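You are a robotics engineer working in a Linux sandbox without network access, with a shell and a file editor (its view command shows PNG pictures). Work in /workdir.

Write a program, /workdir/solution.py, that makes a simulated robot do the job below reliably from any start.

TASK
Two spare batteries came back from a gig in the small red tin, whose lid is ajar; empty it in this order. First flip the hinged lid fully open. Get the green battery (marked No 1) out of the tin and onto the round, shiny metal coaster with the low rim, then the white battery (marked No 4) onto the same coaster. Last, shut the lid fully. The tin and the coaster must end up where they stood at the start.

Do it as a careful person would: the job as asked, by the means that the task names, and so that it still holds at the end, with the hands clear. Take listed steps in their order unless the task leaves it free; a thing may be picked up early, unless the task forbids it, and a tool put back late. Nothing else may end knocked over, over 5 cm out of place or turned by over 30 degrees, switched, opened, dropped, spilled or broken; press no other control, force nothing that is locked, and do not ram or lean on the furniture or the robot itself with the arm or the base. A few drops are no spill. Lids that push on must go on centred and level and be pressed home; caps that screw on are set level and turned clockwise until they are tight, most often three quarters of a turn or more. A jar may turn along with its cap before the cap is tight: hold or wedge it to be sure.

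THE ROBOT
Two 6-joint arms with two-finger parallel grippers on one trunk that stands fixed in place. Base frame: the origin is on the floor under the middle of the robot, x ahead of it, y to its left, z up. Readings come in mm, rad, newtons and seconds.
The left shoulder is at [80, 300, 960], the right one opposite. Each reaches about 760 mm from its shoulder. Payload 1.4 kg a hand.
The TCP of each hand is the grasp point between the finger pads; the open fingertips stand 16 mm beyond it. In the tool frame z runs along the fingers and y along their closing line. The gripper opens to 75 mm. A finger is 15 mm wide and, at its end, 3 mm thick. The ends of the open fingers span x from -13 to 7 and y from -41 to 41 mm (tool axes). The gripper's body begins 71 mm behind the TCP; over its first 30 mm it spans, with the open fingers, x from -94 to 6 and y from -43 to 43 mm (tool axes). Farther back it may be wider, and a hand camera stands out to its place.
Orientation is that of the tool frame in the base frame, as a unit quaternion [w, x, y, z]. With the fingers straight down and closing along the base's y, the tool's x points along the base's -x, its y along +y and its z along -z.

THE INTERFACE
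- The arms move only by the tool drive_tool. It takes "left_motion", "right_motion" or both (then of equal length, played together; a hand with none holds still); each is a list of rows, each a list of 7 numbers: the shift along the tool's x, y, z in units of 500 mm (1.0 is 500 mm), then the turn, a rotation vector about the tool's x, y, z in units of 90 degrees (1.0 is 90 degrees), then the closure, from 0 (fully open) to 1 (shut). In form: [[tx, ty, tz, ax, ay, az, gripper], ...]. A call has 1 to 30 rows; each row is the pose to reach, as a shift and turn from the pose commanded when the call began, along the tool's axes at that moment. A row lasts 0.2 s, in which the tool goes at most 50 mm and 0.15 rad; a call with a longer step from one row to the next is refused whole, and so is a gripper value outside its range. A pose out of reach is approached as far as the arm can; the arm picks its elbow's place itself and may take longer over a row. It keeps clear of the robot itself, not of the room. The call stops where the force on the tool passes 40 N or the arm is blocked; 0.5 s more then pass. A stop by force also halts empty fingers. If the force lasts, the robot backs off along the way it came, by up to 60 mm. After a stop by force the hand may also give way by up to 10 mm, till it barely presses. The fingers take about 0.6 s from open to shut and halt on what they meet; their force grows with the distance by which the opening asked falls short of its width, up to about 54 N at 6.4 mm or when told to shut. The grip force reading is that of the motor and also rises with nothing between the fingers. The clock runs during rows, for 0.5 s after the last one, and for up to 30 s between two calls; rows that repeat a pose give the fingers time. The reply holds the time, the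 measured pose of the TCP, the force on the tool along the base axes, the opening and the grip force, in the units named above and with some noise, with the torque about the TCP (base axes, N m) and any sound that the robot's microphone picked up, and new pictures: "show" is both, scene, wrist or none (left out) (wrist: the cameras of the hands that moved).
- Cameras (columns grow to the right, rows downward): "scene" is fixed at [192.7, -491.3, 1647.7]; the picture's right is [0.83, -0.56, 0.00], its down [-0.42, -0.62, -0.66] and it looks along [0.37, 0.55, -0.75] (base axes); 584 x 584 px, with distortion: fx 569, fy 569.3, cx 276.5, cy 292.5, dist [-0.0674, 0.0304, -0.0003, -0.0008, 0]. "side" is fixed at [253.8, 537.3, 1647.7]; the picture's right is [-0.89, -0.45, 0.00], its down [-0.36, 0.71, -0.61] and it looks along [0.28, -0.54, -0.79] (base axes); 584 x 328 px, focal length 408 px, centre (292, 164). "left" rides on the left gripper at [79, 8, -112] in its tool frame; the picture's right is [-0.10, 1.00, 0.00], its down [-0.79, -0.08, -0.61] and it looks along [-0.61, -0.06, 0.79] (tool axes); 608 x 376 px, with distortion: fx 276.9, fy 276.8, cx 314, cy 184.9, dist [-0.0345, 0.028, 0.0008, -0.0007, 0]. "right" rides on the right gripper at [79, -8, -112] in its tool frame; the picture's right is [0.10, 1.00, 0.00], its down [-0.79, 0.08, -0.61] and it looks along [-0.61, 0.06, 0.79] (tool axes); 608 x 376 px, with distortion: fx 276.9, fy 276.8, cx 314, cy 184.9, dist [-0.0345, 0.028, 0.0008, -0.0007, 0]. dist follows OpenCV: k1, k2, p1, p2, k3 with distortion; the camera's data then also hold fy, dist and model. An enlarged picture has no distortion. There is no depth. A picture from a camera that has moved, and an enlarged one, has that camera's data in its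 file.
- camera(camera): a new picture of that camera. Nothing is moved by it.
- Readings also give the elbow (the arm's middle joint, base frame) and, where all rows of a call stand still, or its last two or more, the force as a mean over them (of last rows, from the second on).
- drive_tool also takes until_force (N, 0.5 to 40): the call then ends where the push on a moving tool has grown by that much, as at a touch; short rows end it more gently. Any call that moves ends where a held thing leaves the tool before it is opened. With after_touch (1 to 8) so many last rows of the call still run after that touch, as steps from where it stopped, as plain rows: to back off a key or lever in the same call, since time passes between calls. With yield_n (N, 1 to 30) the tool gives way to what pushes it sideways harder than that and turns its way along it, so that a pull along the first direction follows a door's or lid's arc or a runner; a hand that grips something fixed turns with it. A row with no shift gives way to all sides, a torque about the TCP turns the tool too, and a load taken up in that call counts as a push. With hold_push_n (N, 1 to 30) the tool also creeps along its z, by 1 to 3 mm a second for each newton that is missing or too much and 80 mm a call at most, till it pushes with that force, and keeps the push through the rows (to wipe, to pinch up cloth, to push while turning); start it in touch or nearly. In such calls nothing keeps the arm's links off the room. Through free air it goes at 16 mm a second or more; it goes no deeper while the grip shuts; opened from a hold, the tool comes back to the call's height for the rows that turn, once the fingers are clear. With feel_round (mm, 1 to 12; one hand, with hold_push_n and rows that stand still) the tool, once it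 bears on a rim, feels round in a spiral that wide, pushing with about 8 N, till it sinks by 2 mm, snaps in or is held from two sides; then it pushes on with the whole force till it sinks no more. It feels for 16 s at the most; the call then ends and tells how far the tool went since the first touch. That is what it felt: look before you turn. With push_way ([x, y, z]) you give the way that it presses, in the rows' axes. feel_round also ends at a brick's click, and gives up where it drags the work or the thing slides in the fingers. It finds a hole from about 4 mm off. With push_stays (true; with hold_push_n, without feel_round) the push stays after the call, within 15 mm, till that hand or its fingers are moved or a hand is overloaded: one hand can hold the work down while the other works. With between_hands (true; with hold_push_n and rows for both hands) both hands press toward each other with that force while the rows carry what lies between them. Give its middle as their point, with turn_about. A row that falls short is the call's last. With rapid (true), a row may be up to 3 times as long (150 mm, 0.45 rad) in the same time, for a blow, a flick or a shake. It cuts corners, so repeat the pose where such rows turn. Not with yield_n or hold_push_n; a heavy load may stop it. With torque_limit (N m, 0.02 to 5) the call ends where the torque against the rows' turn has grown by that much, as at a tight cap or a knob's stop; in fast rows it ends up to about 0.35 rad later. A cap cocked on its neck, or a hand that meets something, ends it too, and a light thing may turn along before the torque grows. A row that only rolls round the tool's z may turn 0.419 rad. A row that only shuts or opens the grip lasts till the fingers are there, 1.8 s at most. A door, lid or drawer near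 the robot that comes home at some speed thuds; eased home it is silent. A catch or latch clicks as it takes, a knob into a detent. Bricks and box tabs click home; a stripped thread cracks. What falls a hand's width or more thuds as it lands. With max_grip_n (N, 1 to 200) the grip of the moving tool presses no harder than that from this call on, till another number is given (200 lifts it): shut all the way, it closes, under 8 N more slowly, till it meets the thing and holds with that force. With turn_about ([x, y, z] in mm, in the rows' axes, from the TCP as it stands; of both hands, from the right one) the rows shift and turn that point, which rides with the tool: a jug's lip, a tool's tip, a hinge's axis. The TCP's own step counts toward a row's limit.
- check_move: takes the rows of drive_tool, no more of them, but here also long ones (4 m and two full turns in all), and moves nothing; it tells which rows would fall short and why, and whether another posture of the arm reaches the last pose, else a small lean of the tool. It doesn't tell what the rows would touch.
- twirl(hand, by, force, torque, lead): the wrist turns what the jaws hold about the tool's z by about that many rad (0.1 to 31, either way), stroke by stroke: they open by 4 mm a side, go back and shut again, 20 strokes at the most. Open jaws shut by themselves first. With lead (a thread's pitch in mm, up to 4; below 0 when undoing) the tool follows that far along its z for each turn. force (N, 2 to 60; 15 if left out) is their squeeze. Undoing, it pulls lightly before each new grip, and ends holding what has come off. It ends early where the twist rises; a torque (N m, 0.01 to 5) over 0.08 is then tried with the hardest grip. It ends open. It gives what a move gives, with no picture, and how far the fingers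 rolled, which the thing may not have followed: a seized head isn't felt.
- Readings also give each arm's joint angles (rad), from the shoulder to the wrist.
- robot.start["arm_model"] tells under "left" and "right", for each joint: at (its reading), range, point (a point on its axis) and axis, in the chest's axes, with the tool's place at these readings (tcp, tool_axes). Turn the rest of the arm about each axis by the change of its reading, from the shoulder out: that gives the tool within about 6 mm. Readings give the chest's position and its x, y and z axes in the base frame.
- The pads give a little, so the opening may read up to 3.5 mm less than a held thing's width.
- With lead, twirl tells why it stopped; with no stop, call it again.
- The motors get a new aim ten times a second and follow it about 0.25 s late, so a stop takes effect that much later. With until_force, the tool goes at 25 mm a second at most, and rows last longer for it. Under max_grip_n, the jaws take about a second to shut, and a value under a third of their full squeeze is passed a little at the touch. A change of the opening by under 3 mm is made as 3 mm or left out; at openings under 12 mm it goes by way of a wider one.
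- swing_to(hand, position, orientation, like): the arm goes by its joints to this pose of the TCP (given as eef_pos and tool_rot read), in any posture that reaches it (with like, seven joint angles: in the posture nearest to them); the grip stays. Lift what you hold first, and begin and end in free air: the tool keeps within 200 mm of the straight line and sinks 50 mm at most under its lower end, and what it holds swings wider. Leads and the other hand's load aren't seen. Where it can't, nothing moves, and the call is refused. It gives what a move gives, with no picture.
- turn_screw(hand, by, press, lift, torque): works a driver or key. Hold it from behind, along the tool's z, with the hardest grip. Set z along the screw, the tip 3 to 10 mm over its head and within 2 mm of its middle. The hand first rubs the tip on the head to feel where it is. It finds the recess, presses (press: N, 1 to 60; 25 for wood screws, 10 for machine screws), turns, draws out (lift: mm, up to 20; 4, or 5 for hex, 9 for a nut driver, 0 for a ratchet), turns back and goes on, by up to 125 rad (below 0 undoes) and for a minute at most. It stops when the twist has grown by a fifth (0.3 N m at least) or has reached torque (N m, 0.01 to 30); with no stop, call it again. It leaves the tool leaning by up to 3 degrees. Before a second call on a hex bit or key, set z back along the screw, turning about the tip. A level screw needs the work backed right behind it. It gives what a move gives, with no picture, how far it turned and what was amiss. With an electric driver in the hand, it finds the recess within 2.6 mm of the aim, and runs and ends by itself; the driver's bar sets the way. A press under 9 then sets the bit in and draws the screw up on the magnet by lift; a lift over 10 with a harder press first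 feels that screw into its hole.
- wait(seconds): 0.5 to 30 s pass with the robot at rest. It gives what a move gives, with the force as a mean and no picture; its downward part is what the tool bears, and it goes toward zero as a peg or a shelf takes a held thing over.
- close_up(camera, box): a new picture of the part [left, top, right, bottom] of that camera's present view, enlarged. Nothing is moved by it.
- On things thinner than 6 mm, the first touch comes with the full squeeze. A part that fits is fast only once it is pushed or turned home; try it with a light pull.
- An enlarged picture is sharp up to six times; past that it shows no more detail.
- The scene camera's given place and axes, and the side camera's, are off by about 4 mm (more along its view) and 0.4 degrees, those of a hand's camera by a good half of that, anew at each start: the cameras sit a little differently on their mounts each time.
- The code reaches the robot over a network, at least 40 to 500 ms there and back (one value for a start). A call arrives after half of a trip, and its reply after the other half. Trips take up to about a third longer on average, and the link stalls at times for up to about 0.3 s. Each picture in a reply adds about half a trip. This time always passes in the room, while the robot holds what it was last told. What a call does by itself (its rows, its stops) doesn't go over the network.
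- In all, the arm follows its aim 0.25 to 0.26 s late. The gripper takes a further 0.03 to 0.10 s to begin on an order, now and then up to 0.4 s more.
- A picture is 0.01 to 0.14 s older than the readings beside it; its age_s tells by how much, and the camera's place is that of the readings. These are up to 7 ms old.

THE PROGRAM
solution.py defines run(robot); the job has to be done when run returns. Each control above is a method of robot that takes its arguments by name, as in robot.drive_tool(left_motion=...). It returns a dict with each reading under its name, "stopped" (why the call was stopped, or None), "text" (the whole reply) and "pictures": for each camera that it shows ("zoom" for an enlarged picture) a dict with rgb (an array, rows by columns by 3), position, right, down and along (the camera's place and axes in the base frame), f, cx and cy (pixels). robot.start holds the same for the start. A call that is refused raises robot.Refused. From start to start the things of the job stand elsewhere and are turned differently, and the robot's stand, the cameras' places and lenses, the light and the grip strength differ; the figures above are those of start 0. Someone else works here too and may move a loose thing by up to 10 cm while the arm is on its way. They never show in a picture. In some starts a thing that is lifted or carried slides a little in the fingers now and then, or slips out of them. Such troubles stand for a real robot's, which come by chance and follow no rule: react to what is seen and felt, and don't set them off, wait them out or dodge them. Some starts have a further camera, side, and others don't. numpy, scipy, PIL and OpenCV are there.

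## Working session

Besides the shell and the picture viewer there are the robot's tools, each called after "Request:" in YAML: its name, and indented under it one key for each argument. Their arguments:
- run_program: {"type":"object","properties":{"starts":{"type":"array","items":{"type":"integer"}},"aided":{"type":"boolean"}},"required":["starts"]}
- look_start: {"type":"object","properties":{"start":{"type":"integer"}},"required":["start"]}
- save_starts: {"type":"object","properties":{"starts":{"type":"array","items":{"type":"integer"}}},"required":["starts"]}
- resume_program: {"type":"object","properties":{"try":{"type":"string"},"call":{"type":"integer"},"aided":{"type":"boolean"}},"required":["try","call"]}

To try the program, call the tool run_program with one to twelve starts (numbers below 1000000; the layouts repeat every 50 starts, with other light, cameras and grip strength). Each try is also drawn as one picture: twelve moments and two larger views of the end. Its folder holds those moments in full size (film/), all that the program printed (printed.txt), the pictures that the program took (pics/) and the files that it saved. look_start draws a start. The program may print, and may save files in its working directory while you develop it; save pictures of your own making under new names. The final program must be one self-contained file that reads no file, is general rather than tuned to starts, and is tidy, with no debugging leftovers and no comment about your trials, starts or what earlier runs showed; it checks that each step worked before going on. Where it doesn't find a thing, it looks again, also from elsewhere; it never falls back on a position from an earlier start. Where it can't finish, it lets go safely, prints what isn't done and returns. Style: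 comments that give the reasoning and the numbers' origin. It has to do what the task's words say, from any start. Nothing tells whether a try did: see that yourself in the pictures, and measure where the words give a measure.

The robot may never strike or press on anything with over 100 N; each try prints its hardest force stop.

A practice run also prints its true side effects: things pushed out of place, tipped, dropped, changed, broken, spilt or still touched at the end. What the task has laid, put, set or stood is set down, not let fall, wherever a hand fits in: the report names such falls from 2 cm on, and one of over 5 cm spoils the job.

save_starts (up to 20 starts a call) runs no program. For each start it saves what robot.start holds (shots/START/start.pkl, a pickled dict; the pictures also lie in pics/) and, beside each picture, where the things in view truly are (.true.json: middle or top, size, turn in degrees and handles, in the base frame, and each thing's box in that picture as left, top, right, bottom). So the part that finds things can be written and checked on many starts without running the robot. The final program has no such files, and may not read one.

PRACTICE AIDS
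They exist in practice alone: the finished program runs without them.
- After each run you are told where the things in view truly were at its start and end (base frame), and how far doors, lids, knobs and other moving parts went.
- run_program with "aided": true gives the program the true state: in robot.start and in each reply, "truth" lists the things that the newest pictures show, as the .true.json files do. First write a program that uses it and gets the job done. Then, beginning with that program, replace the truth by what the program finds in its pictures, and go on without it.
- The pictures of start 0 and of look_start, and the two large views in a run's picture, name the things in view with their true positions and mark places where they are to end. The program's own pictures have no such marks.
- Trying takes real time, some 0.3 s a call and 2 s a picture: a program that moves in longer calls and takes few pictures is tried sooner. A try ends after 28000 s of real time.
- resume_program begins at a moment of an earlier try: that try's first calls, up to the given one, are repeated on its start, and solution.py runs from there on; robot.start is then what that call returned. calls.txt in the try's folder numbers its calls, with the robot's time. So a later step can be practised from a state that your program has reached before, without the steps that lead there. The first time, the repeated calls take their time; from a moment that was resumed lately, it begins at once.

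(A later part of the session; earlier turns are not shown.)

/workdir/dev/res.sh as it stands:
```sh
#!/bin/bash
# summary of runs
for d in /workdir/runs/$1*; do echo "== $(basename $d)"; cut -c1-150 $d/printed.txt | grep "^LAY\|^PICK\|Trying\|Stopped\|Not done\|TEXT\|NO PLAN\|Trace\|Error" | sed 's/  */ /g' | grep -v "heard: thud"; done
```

```bash
cd /workdir/dev; ls; wc -l p*.py; ./res.sh 021_start1
```

```text
base.py
cal1.pkl
cal1.py
cal2.py
cal3.py
dbg.py
e1.py
e2.py
e3.py
e4.py
e5.py
e6.py
film.py
fing.pkl
fing.py
grid.py
lib1.py
mk.sh
off.py
old
p1.py
p2.py
p3.py
p4.py
p5.py
r1.py
r2.py
reach.py
res.sh
show.sh
t_b.py
t_b2.py
t_b3.py
t_c.py
t_carry.py
t_find.py
t_fr.py
t_kin.py
t_pert.py
t_plan.py
t_r.py
t_r2.py
t_t.py
t_tv.py
t_v.py
tile.py
trk.py
  381 p1.py
  399 p2.py
  334 p3.py
  102 p4.py
  424 p5.py
 1640 total
== 021_start1
PICK green cost 7.5 w 20.0 at [618.4 112.6 952.2]
LAY green cost 4.1 at [587.7 -1.5 942.8] yaw 0 twist -12 slope -3
PICK green cost 4.9 w 32.0 at [557.5 -4.2 949. ]
LAY green cost 11.7 at [770.3 -86.6 948.7] yaw 51 twist -45 slope 0
NO PLAN
Trying again: the green battery or the coaster is out of reach
NO PLAN
Trying again: the green battery or the coaster is out of reach
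NO PLAN
Trying again: the green battery or the coaster is out of reach
NO PLAN
Trying again: the green battery or the coaster is out of reach
NO PLAN
Trying again: the green battery or the coaster is out of reach
NO PLAN
Trying again: the green battery or the coaster is out of reach
NO PLAN
Trying again: the green battery or the coaster is out of reach
NO PLAN
Trying again: the green battery or the coaster is out of reach
NO PLAN
Trying again: the green battery or the coaster is out of reach
NO PLAN
Trying again: the green battery or the coaster is out of reach
Stopped, as it went wrong too often. Not done: lay the green battery on the coaster; lay the white battery on the coaster; shut the lid; see that both
== 021_start13
PICK green cost 6.0 w 20.0 at [550.4 115.8 951.4]
LAY green cost 2.2 at [534.8 -1.6 939.5] yaw -15 twist 0 slope 0
PICK green cost 2.5 w 32.0 at [504.8 3.5 948.5]
LAY green cost 6.4 at [672.4 28.8 947.8] yaw 2 twist -20 slope -3
PICK white cost 2.4 w 20.0 at [574.7 92.8 951.2]
LAY white cost 2.2 at [535. -2.1 939.4] yaw -15 twist 0 slope 0
PICK white cost 4.9 w 32.0 at [505.3 3.3 947.7]
LAY white cost 5.5 at [677.2 55.9 947.5] yaw -6 twist 0 slope 0
== 021_start14
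PICK green cost 9.1 w 32.0 at [445.7 116.5 952. ]
LAY green cost 0.1 at [452.2 -41.2 948.7] yaw -58 twist 0 slope 0
PICK white cost 1.5 w 24.0 at [474.1 91.7 952.6]
LAY white cost 1.6 at [425.8 -57.2 949. ] yaw -58 twist 0 slope 0
```

```bash
cd /workdir/dev; cat p3.py
```

```text
# ----------------------------------------------------------------------------- planning
# Planners return true poses. Costs are in rough units: 1 is a slight drawback, 10 a risk.

def joints_for(x, hand, T):
    """The joint readings at which the tool really is at T."""
    error = x[ERRORS[hand]]
    return joints(hand, inv(nudge(error[6:], arm_base(hand))) @ T) - error[:6]


def lifted(hand, q, height):
    """The tool raised by the shoulder alone: always in reach, and near the desk it is straight up."""
    out = norm((forward(hand, q)[..., :3, 3] - arm_base(hand))[..., :2]) - SHOULDER_OUT
    return q - np.asarray(height / out)[..., None] * np.eye(6)[1]


def bearing(hand, point):
    x, y = point[:2] - arm_base(hand)[:2]
    return np.arctan2(y, x)


def box_skin(box, step):
    """Points on a box's faces; a box thinner than a third of the step gets one layer."""
    axes = [np.linspace(a, b, int(np.ceil((b - a) / step)) + 1) if b - a > step / 3 else [(a + b) / 2]
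            for a, b in box.T]
    points = np.stack(grid(*axes), 1)
    return points[np.any([np.isin(points[:, i], (axis[0], axis[-1])) for i, axis in enumerate(axes)], 0)]


TIN_WALLS = np.array([p for p in box_skin(TIN_BOX, 5.0) if (np.abs(p[:2]) == TIN_BOX[1, :2]).any()])
LID_SKIN = np.vstack([box_skin(box, 5.0) for box in LID_BOXES])


def lid_balls(x, angle):
    return with_radius(carry(tin_frame(x) @ lid_frame(angle), LID_SKIN), 0.6)


def obstacles(x, batteries=(), with_lid=True):
    """The tin and the batteries as balls. The coaster counts as a raised part of the floor."""
    balls = [with_radius(carry(tin_frame(x), TIN_WALLS), 0.5)]
    return np.vstack(balls + [lid_balls(x, x[LID])] * with_lid + [battery.balls() for battery in batteries])


def headroom(x, T, balls, margin=0.0):
    """How high the lowest of some balls that ride on the tool is above what lies under it."""
    points = carry(T, balls[:, :3])
    return (points[..., 2] - balls[:, 3] - floor_under(x, points, margin)).min(-1)


def gap(hand, width, T, balls, held=None):
    """Least distance from the hand, and the battery that it holds, to the balls."""
    points = ((balls[:, :3] - T[..., None, :3, 3]) @ T[..., :3, :3]).astype(np.float32)
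    distance = hand_distance(hand, width, points)
    if held:
        distance = np.minimum(distance, held.distance(points))
    return (distance - balls[:, 3]).min(-1)


def clearance(x, hand, width, T, balls, held=None):
    outline = np.vstack([finger_outline(width), bulk_outline(hand)] + ([held.balls()] if held else []))
    return np.minimum(gap(hand, width, T, balls, held), headroom(x, T, outline))


def squeeze(room, scale):
    """The cost of having only this much room: 10 at none, and not allowed below that."""
    return np.where(room >= 0, 10 * np.exp(-np.maximum(room, 0) / scale), np.inf)


def strain(x, hand, T):
    """The cost of nearing a joint's limit, which leaves no room to correct the pose."""
    q = joints_for(x, hand, T)
    return 0.5 * squeeze(np.minimum(q - JOINT_LOW, JOINT_HIGH - q).min(-1), 0.12)


def cheapest(cost, slow_cost, most=600):
    """The least total and its index. The slow part is only worked out where it can matter."""
    order = np.argsort(cost)[:most]
    best = np.inf, 0
    for k in range(0, len(order), 40):
        index = order[k:k + 40]
        if cost[index[0]] >= best[0]:
            break
        total = cost[index] + slow_cost(index)
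        best = min(best, (total.min(), index[total.argmin()]))
    return best


def fill_in(hand, via, step):
    """Joint angles along straight lines through the via points, one for each row of a move."""
    path = []
    for a, b in zip(via, via[1:]):
        T = forward(hand, np.linspace(a, b, 9))
        parts = inv(T[:-1]) @ T[1:]
        # 0.11 rad a row leaves room for corrections under the limit of 0.15.
        count = int(8 * max(norm(parts[:, :3, 3]).max() / step, norm(to_rotvec(parts[:, :3, :3])).max() / 0.11)) + 1
        path += list(np.linspace(a, b, count + 1)[1:])


def plan_route(x, hand, start, end, width, balls, held, room):
    """Via points for the lowest way that keeps `room` mm clear, or as much as its ends have."""
    best = -np.inf, None
    for rise, fall in sorted(itertools.product((0, 15, 35, 70, 120), repeat=2), key=sum):
        via = [start, lifted(hand, start, rise), lifted(hand, end, fall), end]
        T = true_pose(x, hand, np.vstack([start, fill_in(hand, via, 10.0)]))
        free = clearance(x, hand, width, T, balls, held)
        need = np.minimum(*(free[k] - 1 + 0.25 * norm(T[:, :3, 3] - T[k, :3, 3]) for k in (0, -1)))
        best = max(best, ((free - np.minimum(need, room)).min(), via), key=lambda way: way[0])
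        if best[0] >= 0:
            break
    return best[1]


def plan_look(x, hand, q, target, balls, room, shunned):
    """A pose from which the hand's camera sees the target well, past the fingers and the lid.

    The camera keeps away from the shunned places, from where looking has led nowhere before.
    """
    heading, lean, roll, distance = grid(deg(np.arange(-40, 41, 20)), deg(np.arange(0, 81, 10)),
                                         deg(np.arange(-100, 101, 25)), [190, 230, 280, 350, 420])
    R = attitude(bearing(hand, target) + heading, lean, roll)
    mount = camera_mount(hand)
    # 18 degrees above the picture's middle: the fingers fill its lower half.
    sight = R @ (mount[:3, :3] @ [0, -np.sin(deg(18)), np.cos(deg(18))])
    eye = target - distance[:, None] * sight
    T = pose(R, eye - R @ mount[:3, 3])
    hidden = hits_box(tin_frame(x) @ lid_frame(x[LID]), LID_BOXES[0] * 1.2, target, -sight) & (x[LID] > deg(60))
    cost = (strain(x, hand, T) + 8 * (1 + sight[:, 2]) + distance / 80 + 10 * hidden
            + 0.4 * np.abs(joints_for(x, hand, T) - q).sum(1)
            + sum(4 * np.exp(-(norm(eye - place) / 50)**2) for place in shunned)
            + 0.1 * np.maximum(T[:, 0, 3] - target[0], 0))       # things stand at the back of the desk
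    total, k = cheapest(cost + squeeze(headroom(x, T, finger_outline(FULL_WIDTH)) - room, 5),
                        lambda i: squeeze(clearance(x, hand, FULL_WIDTH, T[i], balls) - room, 5))
    return total, T[k]


def finger_skin():
    """Points on the last 40 mm of the shut fingers."""
    z, across, side = grid(np.arange(16, -25, -2.5), np.linspace(0, 1, 6), [-1, 1])
    flare, thick = np.interp(z, FINGER_Z, FINGER_FLARE), np.interp(z, FINGER_Z, FINGER_THICK)
    return np.stack([FINGER_EDGE + across * (flare - FINGER_EDGE), side * thick, z], 1)


def plan_stroke(x, hand, batteries, goal):
    """Poses that turn the lid to the goal angle with the shut fingers: four to come, the stroke, four to go.

    The hand keeps its attitude while its tip follows one spot of the lid round the hinge.
    It comes and goes along its own axis: being tapered, the fingers touch nothing that way.
    """
    way = np.sign(goal - x[LID])                   # opening pushes from inside, shutting from outside
    angles = np.linspace(x[LID], goal, 2 + int(abs(goal - x[LID]) / deg(13)))
    lids = tin_frame(x) @ lid_frame(angles)
    # The spots lie at least 12 mm inside the lid's edges, so that the tip can't slip off.
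    heading, lean, roll, along, lever = grid(deg(np.arange(-45, 46, 15)), deg(np.arange(10, 81, 10)),
                                             deg(np.arange(-100, 101, 25)), [-34, -17, 0, 17, 34], [44, 52])
    R = attitude(bearing(hand, x[TIN]) + heading, lean, roll)
    T = pose(R, carry(lids, np.stack([along, -lever, 0 * lever], 1)) - R @ FINGERTIP)
    keep = np.isfinite(strain(x, hand, T[[0, -1]]).max(0)) & (headroom(x, T[[0, -1]], bulk_outline(hand)).min(0) > 0)
    T, along, lever = T[:, keep], along[keep], lever[keep]

    # Back each pose off along the lid's normal till the fingers just touch the lid.
    depth = np.zeros(T.shape[:2])
    for k, lid in enumerate(lids):
        skin = carry(inv(lid) @ T[k], finger_skin())
        for low, high in LID_BOXES:
            over = ((skin[..., :2] > low[:2] - 1.2) & (skin[..., :2] < high[:2] + 1.2)).all(-1)
            face = low[2] if way > 0 else high[2]
            depth[k] = np.maximum(depth[k], (over * way * (skin[..., 2] - face)).max(-1))
    push = way * lids[:, None, :3, 2]
    T = shifted(T, -depth[..., None] * push)
    stand_off = 4.0
    near = shifted(T, -stand_off * push)
    back = [pose(np.eye(3), [0, 0, -k]) for k in (15, 30, 50)]
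    coming, going = ([near[k]] + [near[k] @ shift for shift in back] for k in (0, -1))
    path = np.array([*coming[::-1], *T, *going])
    fixed = obstacles(x, batteries, with_lid=False)

    def slow_cost(i):
        # Standing off should open a like gap; where it doesn't, the touch is a glancing one.
        loose = np.min([gap(hand, 0, near[k, i], lid_balls(x, angles[k])) for k in (0, len(angles) // 2, -1)], 0)
        outside = np.minimum(*(gap(hand, 0, path[k, i], lid_balls(x, angles[k])) for k in (0, -1)))
        free = gap(hand, 0, path[[1, 2, 3, 4, 5, -6, -5], :][:, i], fixed).min(0)
        return squeeze(loose - 1, 2) + squeeze(free - 1, 3) + squeeze(outside - 6, 5)

    cost = (strain(x, hand, path).max(0) + squeeze(headroom(x, path, bulk_outline(hand)).min(0), 6)
            + 0.15 * depth.max(0) + 0.15 * depth[-1] + np.abs(along) / 40 + 60 / lever)
    total, k = cheapest(cost, slow_cost)
    return total, path[:, k] if np.isfinite(total) else None


PAD = np.array([0.0, 0.0, 10.0])        # the middle of the fingers' contact with a lying battery
RELEASE_WIDTH = 16.3                    # the least that the jaws open from a battery
HOVER = 30.0                            # clears the tin's wall by 12 mm
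PLAIN_BATTERY = Battery(np.zeros(3), np.eye(3)[0])      # a battery in its own frame


class Grip:
    """A way to hold a lying battery: the fingers lean out along it, with their tips on the floor.

    The battery's middle sticks out by `offset` beyond the fingers, which adds to the reach.
    """

    def __init__(self, hand, lean, offset):
        R = attitude(0.0, lean)
        self.hand = hand
        # The tool's pose in the battery's frame, and the battery in the tool's.
        self.pose = pose(R, [-offset - R[0] @ PAD, 0, -CELL_RADIUS - R[2] @ [FINGER_EDGE, 0, FINGERTIP[2]]])
        self.battery = PLAIN_BATTERY.moved(inv(self.pose))
        # How far the fingers reach forward past the battery's near end.
        self.overlap = CELL_HALF + carry(self.pose, NOSE)[0, 0]
        # Moderate leans leave the camera most room and view; central grips hold best.
        self.cost = abs(lean - deg(30)) / deg(25) + (offset / 15)**2


GRIPS = [Grip(*entry) for entry in itertools.product(SIDE, deg([15, 25, 35, 43, 50]), (-15, -8, 0, 9, 15, 21))]


def descent(x, hand, T):
    """The poses that the tool passes on its way down to T."""
    return true_pose(x, hand, np.array([lifted(hand, joints_for(x, hand, T), rise) for rise in (0, 8, 18, HOVER)]))


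def plan_pick(x, grip, battery, others):
    """The cost, tool pose and opening for taking a battery with a given grip."""
    # A hand that is a little askew or aside still works: closing brings the battery into line.
    end, skew, aside, width = grid([-1, 1], deg([0, -7, 7, -14, 14, -22, 22]), [0, -1.5, 1.5, -3, 3], [20.0, 24.0, 32.0])
    hand, axis = grip.hand, end[:, None] * battery.axis
    pad = carry(grip.pose, PAD[None])[0, 0]
    R = turn(2, np.arctan2(axis[:, 1], axis[:, 0]) + skew)
    T = pose(R, battery.centre + pad * (axis - R[:, :, 0]) + aside[:, None] * R[:, :, 1]) @ grip.pose
    fixed = obstacles(x)

    def slow_cost(i):
        cost = squeeze(gap(hand, width[i, None], descent(x, hand, T[i]), fixed).min(0), 3)
        # What counts is that the tips get past the batteries' widest part. They roll aside, so 2 mm of overlap can do.
        for cell in (battery, *others):
            cost += 2 * squeeze(gap(hand, width[i, None], shifted(T[i], 5 * UP), cell.balls()) + 2, 1.5)
        return cost

    cost = (grip.cost + strain(x, hand, T) + squeeze(headroom(x, T, bulk_outline(hand)), 4)
            + 12 * np.abs(skew) + np.abs(aside) / 4)
    total, k = cheapest(cost, slow_cost)
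    return total, T[k], width[k]


def plan_release(x, grip, spots, spot_cost, others):
    """The cost and tool pose for laying a held battery on one of the spots (battery frames).

    Upright, the hand's camera meets the desk before the arm is at full stretch. Twisting the
    hand about the battery adds up to 70 mm of reach, but then the lower fingertip props the
    battery up, and let go it rolls till the upper fingertip stops it. Beyond about 35 degrees
    that one is too high, unless the fingers stay outside the coaster's edge and can go lower.
    """
    twists = deg([0, 12, 20, 26, 31, 35, 40, 45, 50])
    k, twist, slope = grid(np.arange(len(spots)), np.r_[twists, -twists[1:]], deg([0, -3, -6]))
    hand, T = grip.hand, spots[k] @ pose(turn(1, slope) @ turn(0, twist), np.zeros(3)) @ grip.pose
    keep = np.isfinite(strain(x, hand, T))
    T, k, twist, slope = T[keep], k[keep], twist[keep], slope[keep]
    # The ends of the fingers; the coaster's edge may be 2.5 mm nearer to them than it seems.
    ends = finger_slices(RELEASE_WIDTH)[:, -1]
    tips = np.linspace(ends[:, :2], ends[:, 2:], 6, axis=1).reshape(2, -1, 3)
    resting = -headroom(x, T, grip.battery.balls())
    propped = np.maximum(-headroom(x, T, with_radius(tips.reshape(-1, 3), 0.0), 2.5) - resting, 0)
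    roll_way = (propped * np.tan(twist))[:, None] * spots[k, :3, 1]
    T = shifted(T, (resting + propped)[:, None] * UP - roll_way)
    upper_tip = np.maximum(*(carry(T, tip)[..., 2].min(1) for tip in tips)) - floor_under(x, spots[k, :3, 3])
    fixed = obstacles(x)

    def slow_cost(i):
        cost = squeeze(gap(hand, RELEASE_WIDTH, descent(x, hand, T[i]), fixed, grip.battery).min(0), 3)
        for other in others:
            cost += squeeze(gap(hand, RELEASE_WIDTH, T[i], other.balls()), 2)
        return cost

    cost = (spot_cost[k] + strain(x, hand, T) + 0.5 * squeeze(headroom(x, T, bulk_outline(hand)), 4)
            + 6 * twist**2 + 0.7 * propped + squeeze(2 * CELL_RADIUS - 2 - upper_tip, 1.5) + 18 * np.abs(slope))
    total, best = cheapest(cost, slow_cost)
    return total, T[best] if np.isfinite(total) else None


def coaster_spots(x, grip, others):
    """Places on the coaster and their costs. The first battery takes the far side, to leave room."""
    others = [other for other in others if on_coaster(x, other.centre)]
    askew, along, across = grid(deg(np.arange(-48, 49, 8)), [0, -6, -12, -17, -26, -29, -32],
                                [0, -6, 6, -11, 11, -15, 15, -19, 19] if others else [-8, 8, -12, 12])
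    R = turn(2, bearing(grip.hand, x[COASTER]) + askew)
    middle = coaster_centre(x) + (COASTER_TOP + CELL_RADIUS) * UP
    spots = pose(R, middle + along[:, None] * R[:, :, 0] + across[:, None] * R[:, :, 1])
    # An end that sticks out over the edge takes a push, for which the fingers have to get behind it.
    cost = np.minimum(0.25 * squeeze(COASTER_RADIUS + 1 - np.hypot(CELL_HALF - along, across), 4), grip.overlap**2 / 60)
    cost += squeeze(COASTER_RADIUS - 6 - np.hypot(along, across), 2.5)      # or the battery would tip
    if others:
        lane = np.outer(np.linspace(4 - CELL_HALF, CELL_HALF + 10, 15), [1, 0, 0])      # with room for that push
        apart = others[0].distance(carry(spots, lane)).min(1) - CELL_RADIUS
        cost += (across / 18)**2 + squeeze(apart - 3, 3)
    else:
        cost += (12 - np.abs(across)) / 3 + np.where(across * askew > 0, np.inf, 0)
    return spots[np.isfinite(cost)], cost[np.isfinite(cost)]


def relay_spots(x, taker, others):
    """Places on the bare mat near the tin and the coaster where a grip can take over, and their costs."""
    ahead, aside, yaw = grid(np.arange(-120, 41, 20), np.arange(-100, 101, 25), deg(np.arange(-45, 46, 15)))
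    places = (x[TIN] + x[COASTER]) / 2 + np.stack([ahead, aside], 1)
    things = np.array([x[TIN], x[COASTER]] + [other.centre[:2] for other in others if place_of(x, other.centre) == "mat"])
    apart = norm(places - things[:, None])
    # 90 mm leaves 10 mm past the tin's corner. The mat is only known to reach about as near as the things on it.
    keep = (apart.min(0) > 90) & (places[:, 0] > things[:2, 0].min() - 45)
    spots = pose(turn(2, yaw), np.column_stack([places, np.full(len(yaw), x[DESK] + CELL_RADIUS)]))[keep]
    takeover = spots @ taker.pose
    cost = 2 * strain(x, taker.hand, takeover) + squeeze(gap(taker.hand, 32, takeover, obstacles(x)) - 5, 12)
    cost += apart[:2, keep].sum(0) / 150
    best = np.argsort(cost)[:80]
    return spots[best], cost[best]


def plan_carry(x, battery, others):
    """The grip to take a battery with, and the one to lay it on the coaster with.

    They differ where no one grip suits both ends; the battery then changes grips on the mat.
    Both are None where it can't be done.
    """
    picks = np.array([plan_pick(x, grip, battery, others)[0] for grip in GRIPS])
    releases = np.array([plan_release(x, grip, *coaster_spots(x, grip, others), others)[0] for grip in GRIPS])
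    direct, taker = (picks + releases).argmin(), (releases + [grip.cost for grip in GRIPS]).argmin()
    # A battery that already lies on the mat is only laid there again if nothing else will do.
    detour = 1000 if place_of(x, battery.centre) == "mat" else 6
    if picks[direct] + releases[direct] < picks.min() + releases[taker] + detour:
        return GRIPS[direct], GRIPS[direct]
    if not np.isfinite(picks.min() + releases[taker]):
        return None, None
    spots = relay_spots(x, GRIPS[taker], others)
    giver = min(np.argsort(picks)[:8], key=lambda k: picks[k] + plan_release(x, GRIPS[k], *spots, others)[0])
    return GRIPS[giver], GRIPS[taker]
```

```bash
cd /workdir/dev; cat p5.py
```

```text
# ------------------------------------------------------------------------------ the job

THINGS = {"tin": (TIN, tin_candidates), "coaster": (COASTER, coaster_candidates)}
LID_FORCE, BATTERY_FORCE = 10, 30           # N; a battery weighs 0.25 N and its can is steel
ATTEMPTS = 12                               # for each step; a relay and its check alone take three


class Job:
    def __init__(self, robot):
        self.robot = robot
        self.arms = {hand: Arm(robot, hand) for hand in SIDE}
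        self.active = self.arms["left"]         # the arm that moved last
        self.fixed_cameras = [camera for camera in ("scene", "side") if camera in robot.start["pictures"]]
        self.estimate = Estimate.initial()
        self.batteries = {}                     # where each colour was last seen or laid
        self.lid_guesses = [LID_AJAR]
        self.eye, self.shunned = None, []       # where the last look was taken from, and those that didn't help
        self.load = None                        # the colour in hand, its grip, and the grip for the coaster

    @property
    def x(self):
        return self.estimate.x

    def obstacles(self):
        return obstacles(self.x, self.batteries.values())

    def others(self, colour):
        return [battery for other, battery in self.batteries.items() if other != colour]

    def middle(self, thing):
        return np.r_[self.x[TIN], self.x[DESK] + 25] if thing == "tin" else coaster_centre(self.x) + COASTER_TOP * UP

    # ---- moving

    def take_over(self, arm):
        """Only one arm is over the desk at a time. On its first call it rises and checks its camera."""
        if arm is not self.active:
            self.park(self.active)
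        self.active = arm
        if not arm.raised:
            views = [self.view(arm.hand, self.robot.start["pictures"][arm.hand])]
            arm.rise_to_home()
            arm.mount = calibrate_mount(arm.hand, views + [self.picture(arm.hand)])

    def travel(self, arm, q, room=15.0):
        via = plan_route(self.x, arm.hand, arm.q, q, max(arm.width, 0), self.obstacles(), arm.held, room)
        arm.follow(via[1:], CARRYING if arm.held else FAST)

    def park(self, arm):
        if arm.raised and norm(arm.miss(arm.home)) > 25:
            self.travel(arm, arm.home, 25.0)

    def home_in(self, arm, place, relative, rise=0.0):
        """Take the hand to `rise` mm over a pose given in a place's frame, and correct it by sight.

        Returns the joint readings for the pose itself.
        """
        def goal():
            return joints_for(self.x, arm.hand, frame_of(self.x, place) @ relative)

        self.travel(arm, lifted(arm.hand, goal(), rise), 12.0 if arm.held else 15.0)
        for _ in range(3):
            # From this low the coaster's rim is a thin ellipse, half of it hidden: less of it has to fit.
            if place in THINGS and not self.confirm(place, arm.hand, 0.55 if place == "tin" else 0.45):
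                raise Mishap(f"the {place} is not where it was")
            q = lifted(arm.hand, goal(), rise)
            off = norm(arm.miss(q)[:2])
            arm.settle(q, 8.0 if rise else 3.0)
            if off < 2.5:
                break
        return goal()

    # ---- looking

    def view(self, camera, picture):
        if camera in self.fixed_cameras:
            given = pose(np.stack([picture[axis] for axis in ("right", "down", "along")], 1), picture["position"])
            return View(camera, picture, lambda x: nudge(x[ERRORS[camera]], given[:3, 3]) @ given)
        arm = self.arms[camera]
        q, mount = arm.q, arm.mount
        view = View(camera, picture, lambda x: true_pose(x, camera, q) @ mount)
        parts = [*finger_slices(arm.width).reshape(2, -1, 3), corners(*BODY)] + ([arm.held.hull()] if arm.held else [])
        return view.without(carry(inv(mount), part) for part in parts)

    def picture(self, camera):
        return self.view(camera, self.robot.camera(camera=camera)["pictures"][camera])

    def close_up(self, camera, point, radius):
        """An enlarged picture of what lies within the radius of a point."""
        whole = self.view(camera, self.robot.start["pictures"][camera])      # only for its geometry
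        size = np.array(whole.free.shape[::-1])
        half = size * np.clip(radius * whole.scale(self.x, point) / size[1], 1 / 12, 1 / 2)
        centre = np.clip(whole.project(self.x, point[None])[0], half, size - half)
        box = [int(edge) for edge in (*(centre - half), *(centre + half))]
        return self.view(camera, self.robot.close_up(camera=camera, box=box)["pictures"]["zoom"])

    def fit(self, thing, view, prior, any_yaw=False):
        if view.camera in SIDE:
            prior = prior.loosened(ERRORS[view.camera], ARM_DRIFT)
        if thing == "coaster":
            hulls = [carry(inv(view.place(self.x)), battery.hull()) for battery in self.batteries.values()]
            fitted, quality = fit_coaster(view.without(hulls), prior)
        else:
            yaws = prior.x[YAW] + deg(np.arange(0, 360, 15) if any_yaw else [0])
            fitted, quality = fit_tin(view, prior, yaws, self.lid_guesses)
        return fitted, quality, prior.surprise(fitted)

    def adopt(self, fitted):
        """Take over a new estimate; the batteries go along with what they lie on."""
        for colour, battery in self.batteries.items():
            place = place_of(self.x, battery.centre)
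            self.batteries[colour] = battery.moved(frame_of(fitted.x, place) @ inv(frame_of(self.x, place)))
        self.estimate = fitted

    def confirm(self, thing, camera, least=0.7):
        """Refine the estimate with a close-up and return it. None if the thing is not where it was."""
        view = self.close_up(camera, self.middle(thing), 75)
        fitted, quality, surprise = self.fit(thing, view, self.estimate)
        if quality < least or surprise > 6:
            return None
        self.adopt(fitted)
        if thing == "tin":
            self.lid_guesses = [self.x[LID]]
        return view

    def overviews(self):
        """Sets of pictures to search in: first those to be had without moving, then the hands' from over the desk."""
        yield map(self.picture, self.fixed_cameras + [self.active.hand] * self.active.raised)
        for ahead, hand in itertools.product((540, 660), SIDE):
            self.go_look(self.arms[hand], np.array([ahead, 60 * SIDE[hand], self.x[DESK]]), 110)
            yield [self.picture(hand)]

    def search(self, thing):
        """Find a thing with no regard to where it was."""
        index, candidates = THINGS[thing]
        unknown = self.estimate.loosened(index, [100, 100])
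        if thing == "tin":
            unknown = unknown.loosened([YAW, LID], [1, 1])
        for views in self.overviews():
            best = None, 0.72                   # other round things fit the coaster's rim by up to 0.7
            for view, place in ((view, place) for view in views for _, place in candidates(view, self.x)):
                close = self.close_up(view.camera, np.r_[place, self.x[DESK] + 15], 90)
                fit = self.fit(thing, close, unknown.with_values(index, place), any_yaw=True)
                best = max(best, fit, key=lambda fit: fit[1])
                if best[1] > 0.9:
                    break
            if best[0]:
                return self.adopt(best[0])
        raise Mishap(f"the {thing} was not found")

    def go_look(self, arm, target, room):
        self.take_over(arm)
        cost, T = plan_look(self.x, arm.hand, arm.q, target, self.obstacles(), room, self.shunned)
        if np.isfinite(cost):
            if not arm.held:
                arm.closure = 0.0
            self.travel(arm, joints_for(self.x, arm.hand, T), room)
            self.eye = (T @ arm.mount)[:3, 3]

    def inspect(self, thing, arm):
        """Measure a thing with a hand's camera and return the picture. If it isn't there, search for it."""
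        if not arm.calibrated and thing == "coaster":
            self.inspect("tin", arm)            # its outline tells far more than a circle does
        # Till the arm's error is known, the hand may be 25 mm from where it seems to be.
        self.go_look(arm, self.middle(thing), 20 if arm.calibrated else 45)
        view = self.confirm(thing, arm.hand)
        if not view:
            self.search(thing)
            raise Mishap(f"the {thing} was not seen where it was expected")
        arm.calibrated = True
        return view

    def spot(self, colour, view, places, around, radius):
        """Whether the picture shows the battery lying at one of these places. If so, it is noted there."""
        known = self.batteries.get(colour)
        battery, score = find_battery(view, self.x, colour, around, radius, known.axis if known else None)
        if not battery or place_of(self.x, battery.centre) not in places:
            return False
        # Finding it where it was left takes less proof than finding it elsewhere.
        if score < LEAST_SCORE[colour] - (0.14 if known and norm(battery.centre - known.centre) < 8 else 0):
            return False
        self.batteries[colour] = battery
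        return True

    def last_place(self, colour):
        return place_of(self.x, self.batteries[colour].centre) if colour in self.batteries else "tin"

    def examine(self, thing, arm, wanted=None):
        """Measure the tin or the coaster and the batteries that lie there. Returns their colours."""
        view = self.inspect(thing, arm)
        colours = [colour for colour in PAINT if colour == wanted or self.last_place(colour) == thing]
        return [colour for colour in colours if self.spot(colour, view, [thing], self.middle(thing), 35)]

    def spot_on_mat(self, colour, arm, around):
        self.go_look(arm, around, 30)
        for thing in THINGS:                    # whichever is in sight tells where the camera is
            self.confirm(thing, arm.hand)
        return self.spot(colour, self.close_up(arm.hand, around, 80), ["mat"], around, 55)

    def locate(self, colour, arm):
        """Measure a battery: where it should be, else wherever it has got to."""
        expected = self.last_place(colour)
        if expected == "mat" and self.spot_on_mat(colour, arm, self.batteries[colour].centre):
            return
        for thing in sorted(THINGS, key=lambda thing: thing != expected):
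            if colour in self.examine(thing, arm, colour):
                return
        between = np.r_[(self.x[TIN] + self.x[COASTER]) / 2, self.x[DESK]]
        for view in itertools.chain.from_iterable(self.overviews()):
            if view.camera in self.fixed_cameras:
                view = self.close_up(view.camera, between, 220)
            # On the coaster it needn't be measured closely, and its glare may well have hidden it from the hand.
            if self.spot(colour, view, ["mat", "coaster"], between, 220):
                if self.last_place(colour) == "coaster" or self.spot_on_mat(colour, arm, self.batteries[colour].centre):
                    return
        raise Mishap(f"the {colour} battery was not found")

    def survey(self):
        for thing in THINGS:
            self.search(thing)
            for camera in self.fixed_cameras:
                self.confirm(thing, camera)
        return True

    # ---- the lid

    def swing_lid(self, goal):
        """True once the lid is seen within 2 degrees of the goal angle; otherwise it gets a push toward it."""
        arm = self.active
        if abs(self.x[LID] - goal) > deg(2):
            arm = self.arms[min(SIDE, key=lambda hand: plan_stroke(self.x, hand, self.batteries.values(), goal)[0])]
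        self.inspect("tin", arm)
        if abs(self.x[LID] - goal) < deg(2):
            return True
        cost, path = plan_stroke(self.x, arm.hand, self.batteries.values(), goal)
        if not np.isfinite(cost):
            raise Mishap("there is no way to push the lid")
        path, opening = inv(tin_frame(self.x)) @ path, goal > self.x[LID]
        arm.set_opening(0.0, max_grip_n=LID_FORCE)
        self.home_in(arm, "tin", path[0])
        path, outward = tin_frame(self.x) @ path, (tin_frame(self.x) @ lid_frame(goal))[:3, 2]
        via = joints_for(self.x, arm.hand, path)
        # Unseen, the fingertip is good to about 3 mm: opening stops 5 mm short, shutting presses 3 mm further.
        end = joints_for(self.x, arm.hand, shifted(path[-5], (-5 if opening else -3) * outward))
        self.lid_guesses = np.linspace(self.x[LID], goal, 5)
        self.estimate = self.estimate.loosened([*TIN, YAW, LID], [3, 3, deg(3), 1])
        arm.follow(via[1:4], SLOW)
        arm.settle(via[3], 3.0)
        arm.follow(via[4:-5], SLOW)
        arm.follow([end], GENTLE)
        self.estimate = self.estimate.with_values(LID, goal)
        if opening:
            self.ease_lid(arm, goal, outward)
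        arm.follow(via[-4:] + arm.q - via[-5], SLOW)
        return False

    def ease_lid(self, arm, goal, outward):
        """The last degrees go by sight: at the stop under 1 N, too little to feel, tips the tin, and the batteries roll."""
        for _ in range(6):
            if not self.confirm("tin", arm.hand, 0.55) or self.x[LID] > goal - deg(0.7):
                return
            # The tip is 44 mm or more from the hinge, so this push can't be too long.
            T = shifted(true_pose(self.x, arm.hand, arm.q), 38 * (goal - self.x[LID]) * outward)
            self.estimate = self.estimate.loosened([*TIN, LID], [0.5, 0.5, deg(5)])
            arm.follow([joints_for(self.x, arm.hand, T)], SLOW)

    # ---- the batteries

    def move_battery(self, colour):
        """True once the battery is seen lying on the coaster; otherwise it is brought one leg nearer."""
        if self.load:
            self.examine("coaster", self.active)        # laying it down went wrong
        else:
            self.locate(colour, self.active)
            battery = self.batteries[colour]
            if on_coaster(self.x, battery.centre, -10.0):       # nearer to the edge it may tip or roll off
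                return True
            if in_tin(self.x, battery.centre) and self.x[LID] < LID_OPEN - deg(10):
                self.swing_lid(LID_OPEN)
                return False
            grip, taker = plan_carry(self.x, battery, self.others(colour))
            if not grip:
                if on_coaster(self.x, battery.centre):
                    return True
                raise Mishap(f"the {colour} battery or the coaster is out of reach")
            # The hand that does it has to see both ends of the way itself.
            self.examine("coaster", self.arms[grip.hand])
            self.locate(colour, self.arms[grip.hand])
            self.pick(colour, grip, taker)
        self.lay()
        return False

    def pick(self, colour, grip, taker):
        arm, battery = self.arms[grip.hand], self.batteries[colour]
        cost, T, width = plan_pick(self.x, grip, battery, self.others(colour))
        if not np.isfinite(cost):
            raise Mishap(f"there is no way to take the {colour} battery")
        place = place_of(self.x, battery.centre)
        self.take_over(arm)
        arm.set_opening(width)
        q = self.home_in(arm, place, inv(frame_of(self.x, place)) @ T, HOVER)
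        arm.sink_to(q)
        arm.set_opening(0.0, max_grip_n=BATTERY_FORCE)
        self.jog(place)
        if not arm.holds_battery():
            closed_to = arm.width
            arm.set_opening(width)
            raise Mishap(f"the fingers closed to {closed_to:.0f} mm instead of on the {colour} battery")
        cap_ahead = np.sign(grip.battery.moved(T).axis @ battery.axis)
        arm.held, self.load = Battery(grip.battery.centre, cap_ahead * grip.battery.axis), (colour, grip, taker)
        del self.batteries[colour]
        arm.follow([lifted(arm.hand, q, HOVER)], SLOW)

    def lay(self, giving_up=False):
        """Lay the battery in hand on the coaster or, where its grip doesn't suit that, on the mat."""
        colour, grip, taker = self.load
        arm, others, T = self.arms[grip.hand], self.others(colour), None
        if grip is taker and not giving_up:
            _, T = plan_release(self.x, grip, *coaster_spots(self.x, grip, others), others)
        if T is None:
            _, T = plan_release(self.x, grip, *relay_spots(self.x, taker, others), others)
        if T is None:
            raise Mishap(f"there is no way to lay the {colour} battery down")
        place = place_of(self.x, arm.held.moved(T).centre)
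        self.take_over(arm)
        q = self.home_in(arm, place, inv(frame_of(self.x, place)) @ T, HOVER)
        if not arm.holds_battery():
            raise Mishap(f"the {colour} battery slipped out of the fingers")
        arm.sink_to(q)
        arm.relax()
        arm.set_opening(RELEASE_WIDTH)
        self.robot.wait(seconds=1.0)            # for the battery to come to rest between the fingers
        self.batteries[colour] = arm.held.moved(true_pose(self.x, arm.hand, q))
        arm.held = self.load = None
        if place == "coaster":
            q = self.push_in(colour, grip, q)
        self.jog(place)
        arm.follow([lifted(arm.hand, q, HOVER)], SLOW)

    def push_in(self, colour, grip, q):
        """Where the battery just let go sticks out over the coaster's edge, slide it in by its end.

        It doesn't roll that way, and the shut fingers need hardly reach further than they did in
        holding it. Takes and returns the joint readings that the arm is to be at.
        """
        arm = self.arms[grip.hand]
        T = true_pose(self.x, arm.hand, q)
        laid = grip.battery.moved(T)
        end = laid.centre - CELL_HALF * laid.axis
        sticks_out = norm(end[:2] - self.x[COASTER]) - COASTER_RADIUS
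        if sticks_out < 2:
            return q
        way, push = laid.frame()[:3, 0], min(sticks_out + 5, grip.overlap + 4)
        touching = shifted(T, (end - carry(T, NOSE)[0]) * [1, 1, 0])
        behind, pushed, clear = (joints_for(self.x, arm.hand, shifted(touching, by * way)) for by in (-6, push, push - 8))
        arm.follow([behind], GENTLE)
        arm.set_opening(0.0, max_grip_n=LID_FORCE)
        arm.settle(behind, 3.0)
        self.batteries[colour] = self.batteries[colour].moved(pose(np.eye(3), push * way))
        arm.follow([pushed], GENTLE)
        arm.follow([clear], GENTLE)
        return clear

    def jog(self, place):
        """The tin and the coaster are light: fingers at work on them shift them by a mm or two."""
        if place == "tin":
            self.estimate = self.estimate.loosened([*TIN, YAW], [2, 2, deg(2)])
        elif place == "coaster":
            self.estimate = self.estimate.loosened(COASTER, [2, 2])

    # ---- when things go wrong

    def back_off(self):
        for arm in self.arms.values():
            if arm.held and not arm.holds_battery():
                arm.held = self.load = None
        arm = self.active
        if arm.raised and true_pose(self.x, arm.hand, arm.q)[2, 3] < self.x[DESK] + 60:
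            arm.follow([lifted(arm.hand, arm.q, 25.0)], SLOW)

    def repeat(self, step):
        """Run a step, which looks before it acts, till it sees that it is done."""
        for _ in range(ATTEMPTS):
            try:
                if step():
                    return
            except Mishap as mishap:
                print("Trying again:", mishap)
                self.shunned += [self.eye] * (self.eye is not None)
                with contextlib.suppress(Mishap):
                    self.back_off()
        raise Failed("it went wrong too often")

    def leave(self):
        """True once nothing is in a hand and the hands are clear of the desk."""
        if self.load:
            self.lay(giving_up=True)
        self.park(self.active)
        return True


def run(robot):
    job = Job(robot)

    def both_on_coaster():
        return job.move_battery("green") and job.move_battery("white")

    steps = [("find the tin and the coaster", job.survey),
             ("open the lid", lambda: job.swing_lid(LID_OPEN)),
             ("lay the green battery on the coaster", lambda: job.move_battery("green")),
             ("lay the white battery on the coaster", both_on_coaster),
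             ("shut the lid", lambda: job.swing_lid(0.0)),
             ("see that both batteries still lie on the coaster", both_on_coaster)]
    try:
        while steps:
            job.repeat(steps[0][1])
            print("Done:", steps.pop(0)[0])
    except (Failed, robot.Refused) as reason:
        print(f"Stopped, as {reason}. Not done:", "; ".join(name for name, _ in steps))
    try:
        job.repeat(job.leave)
    except (Failed, robot.Refused) as reason:
        print(f"Not done: taking the hands clear, as {reason}.")
```

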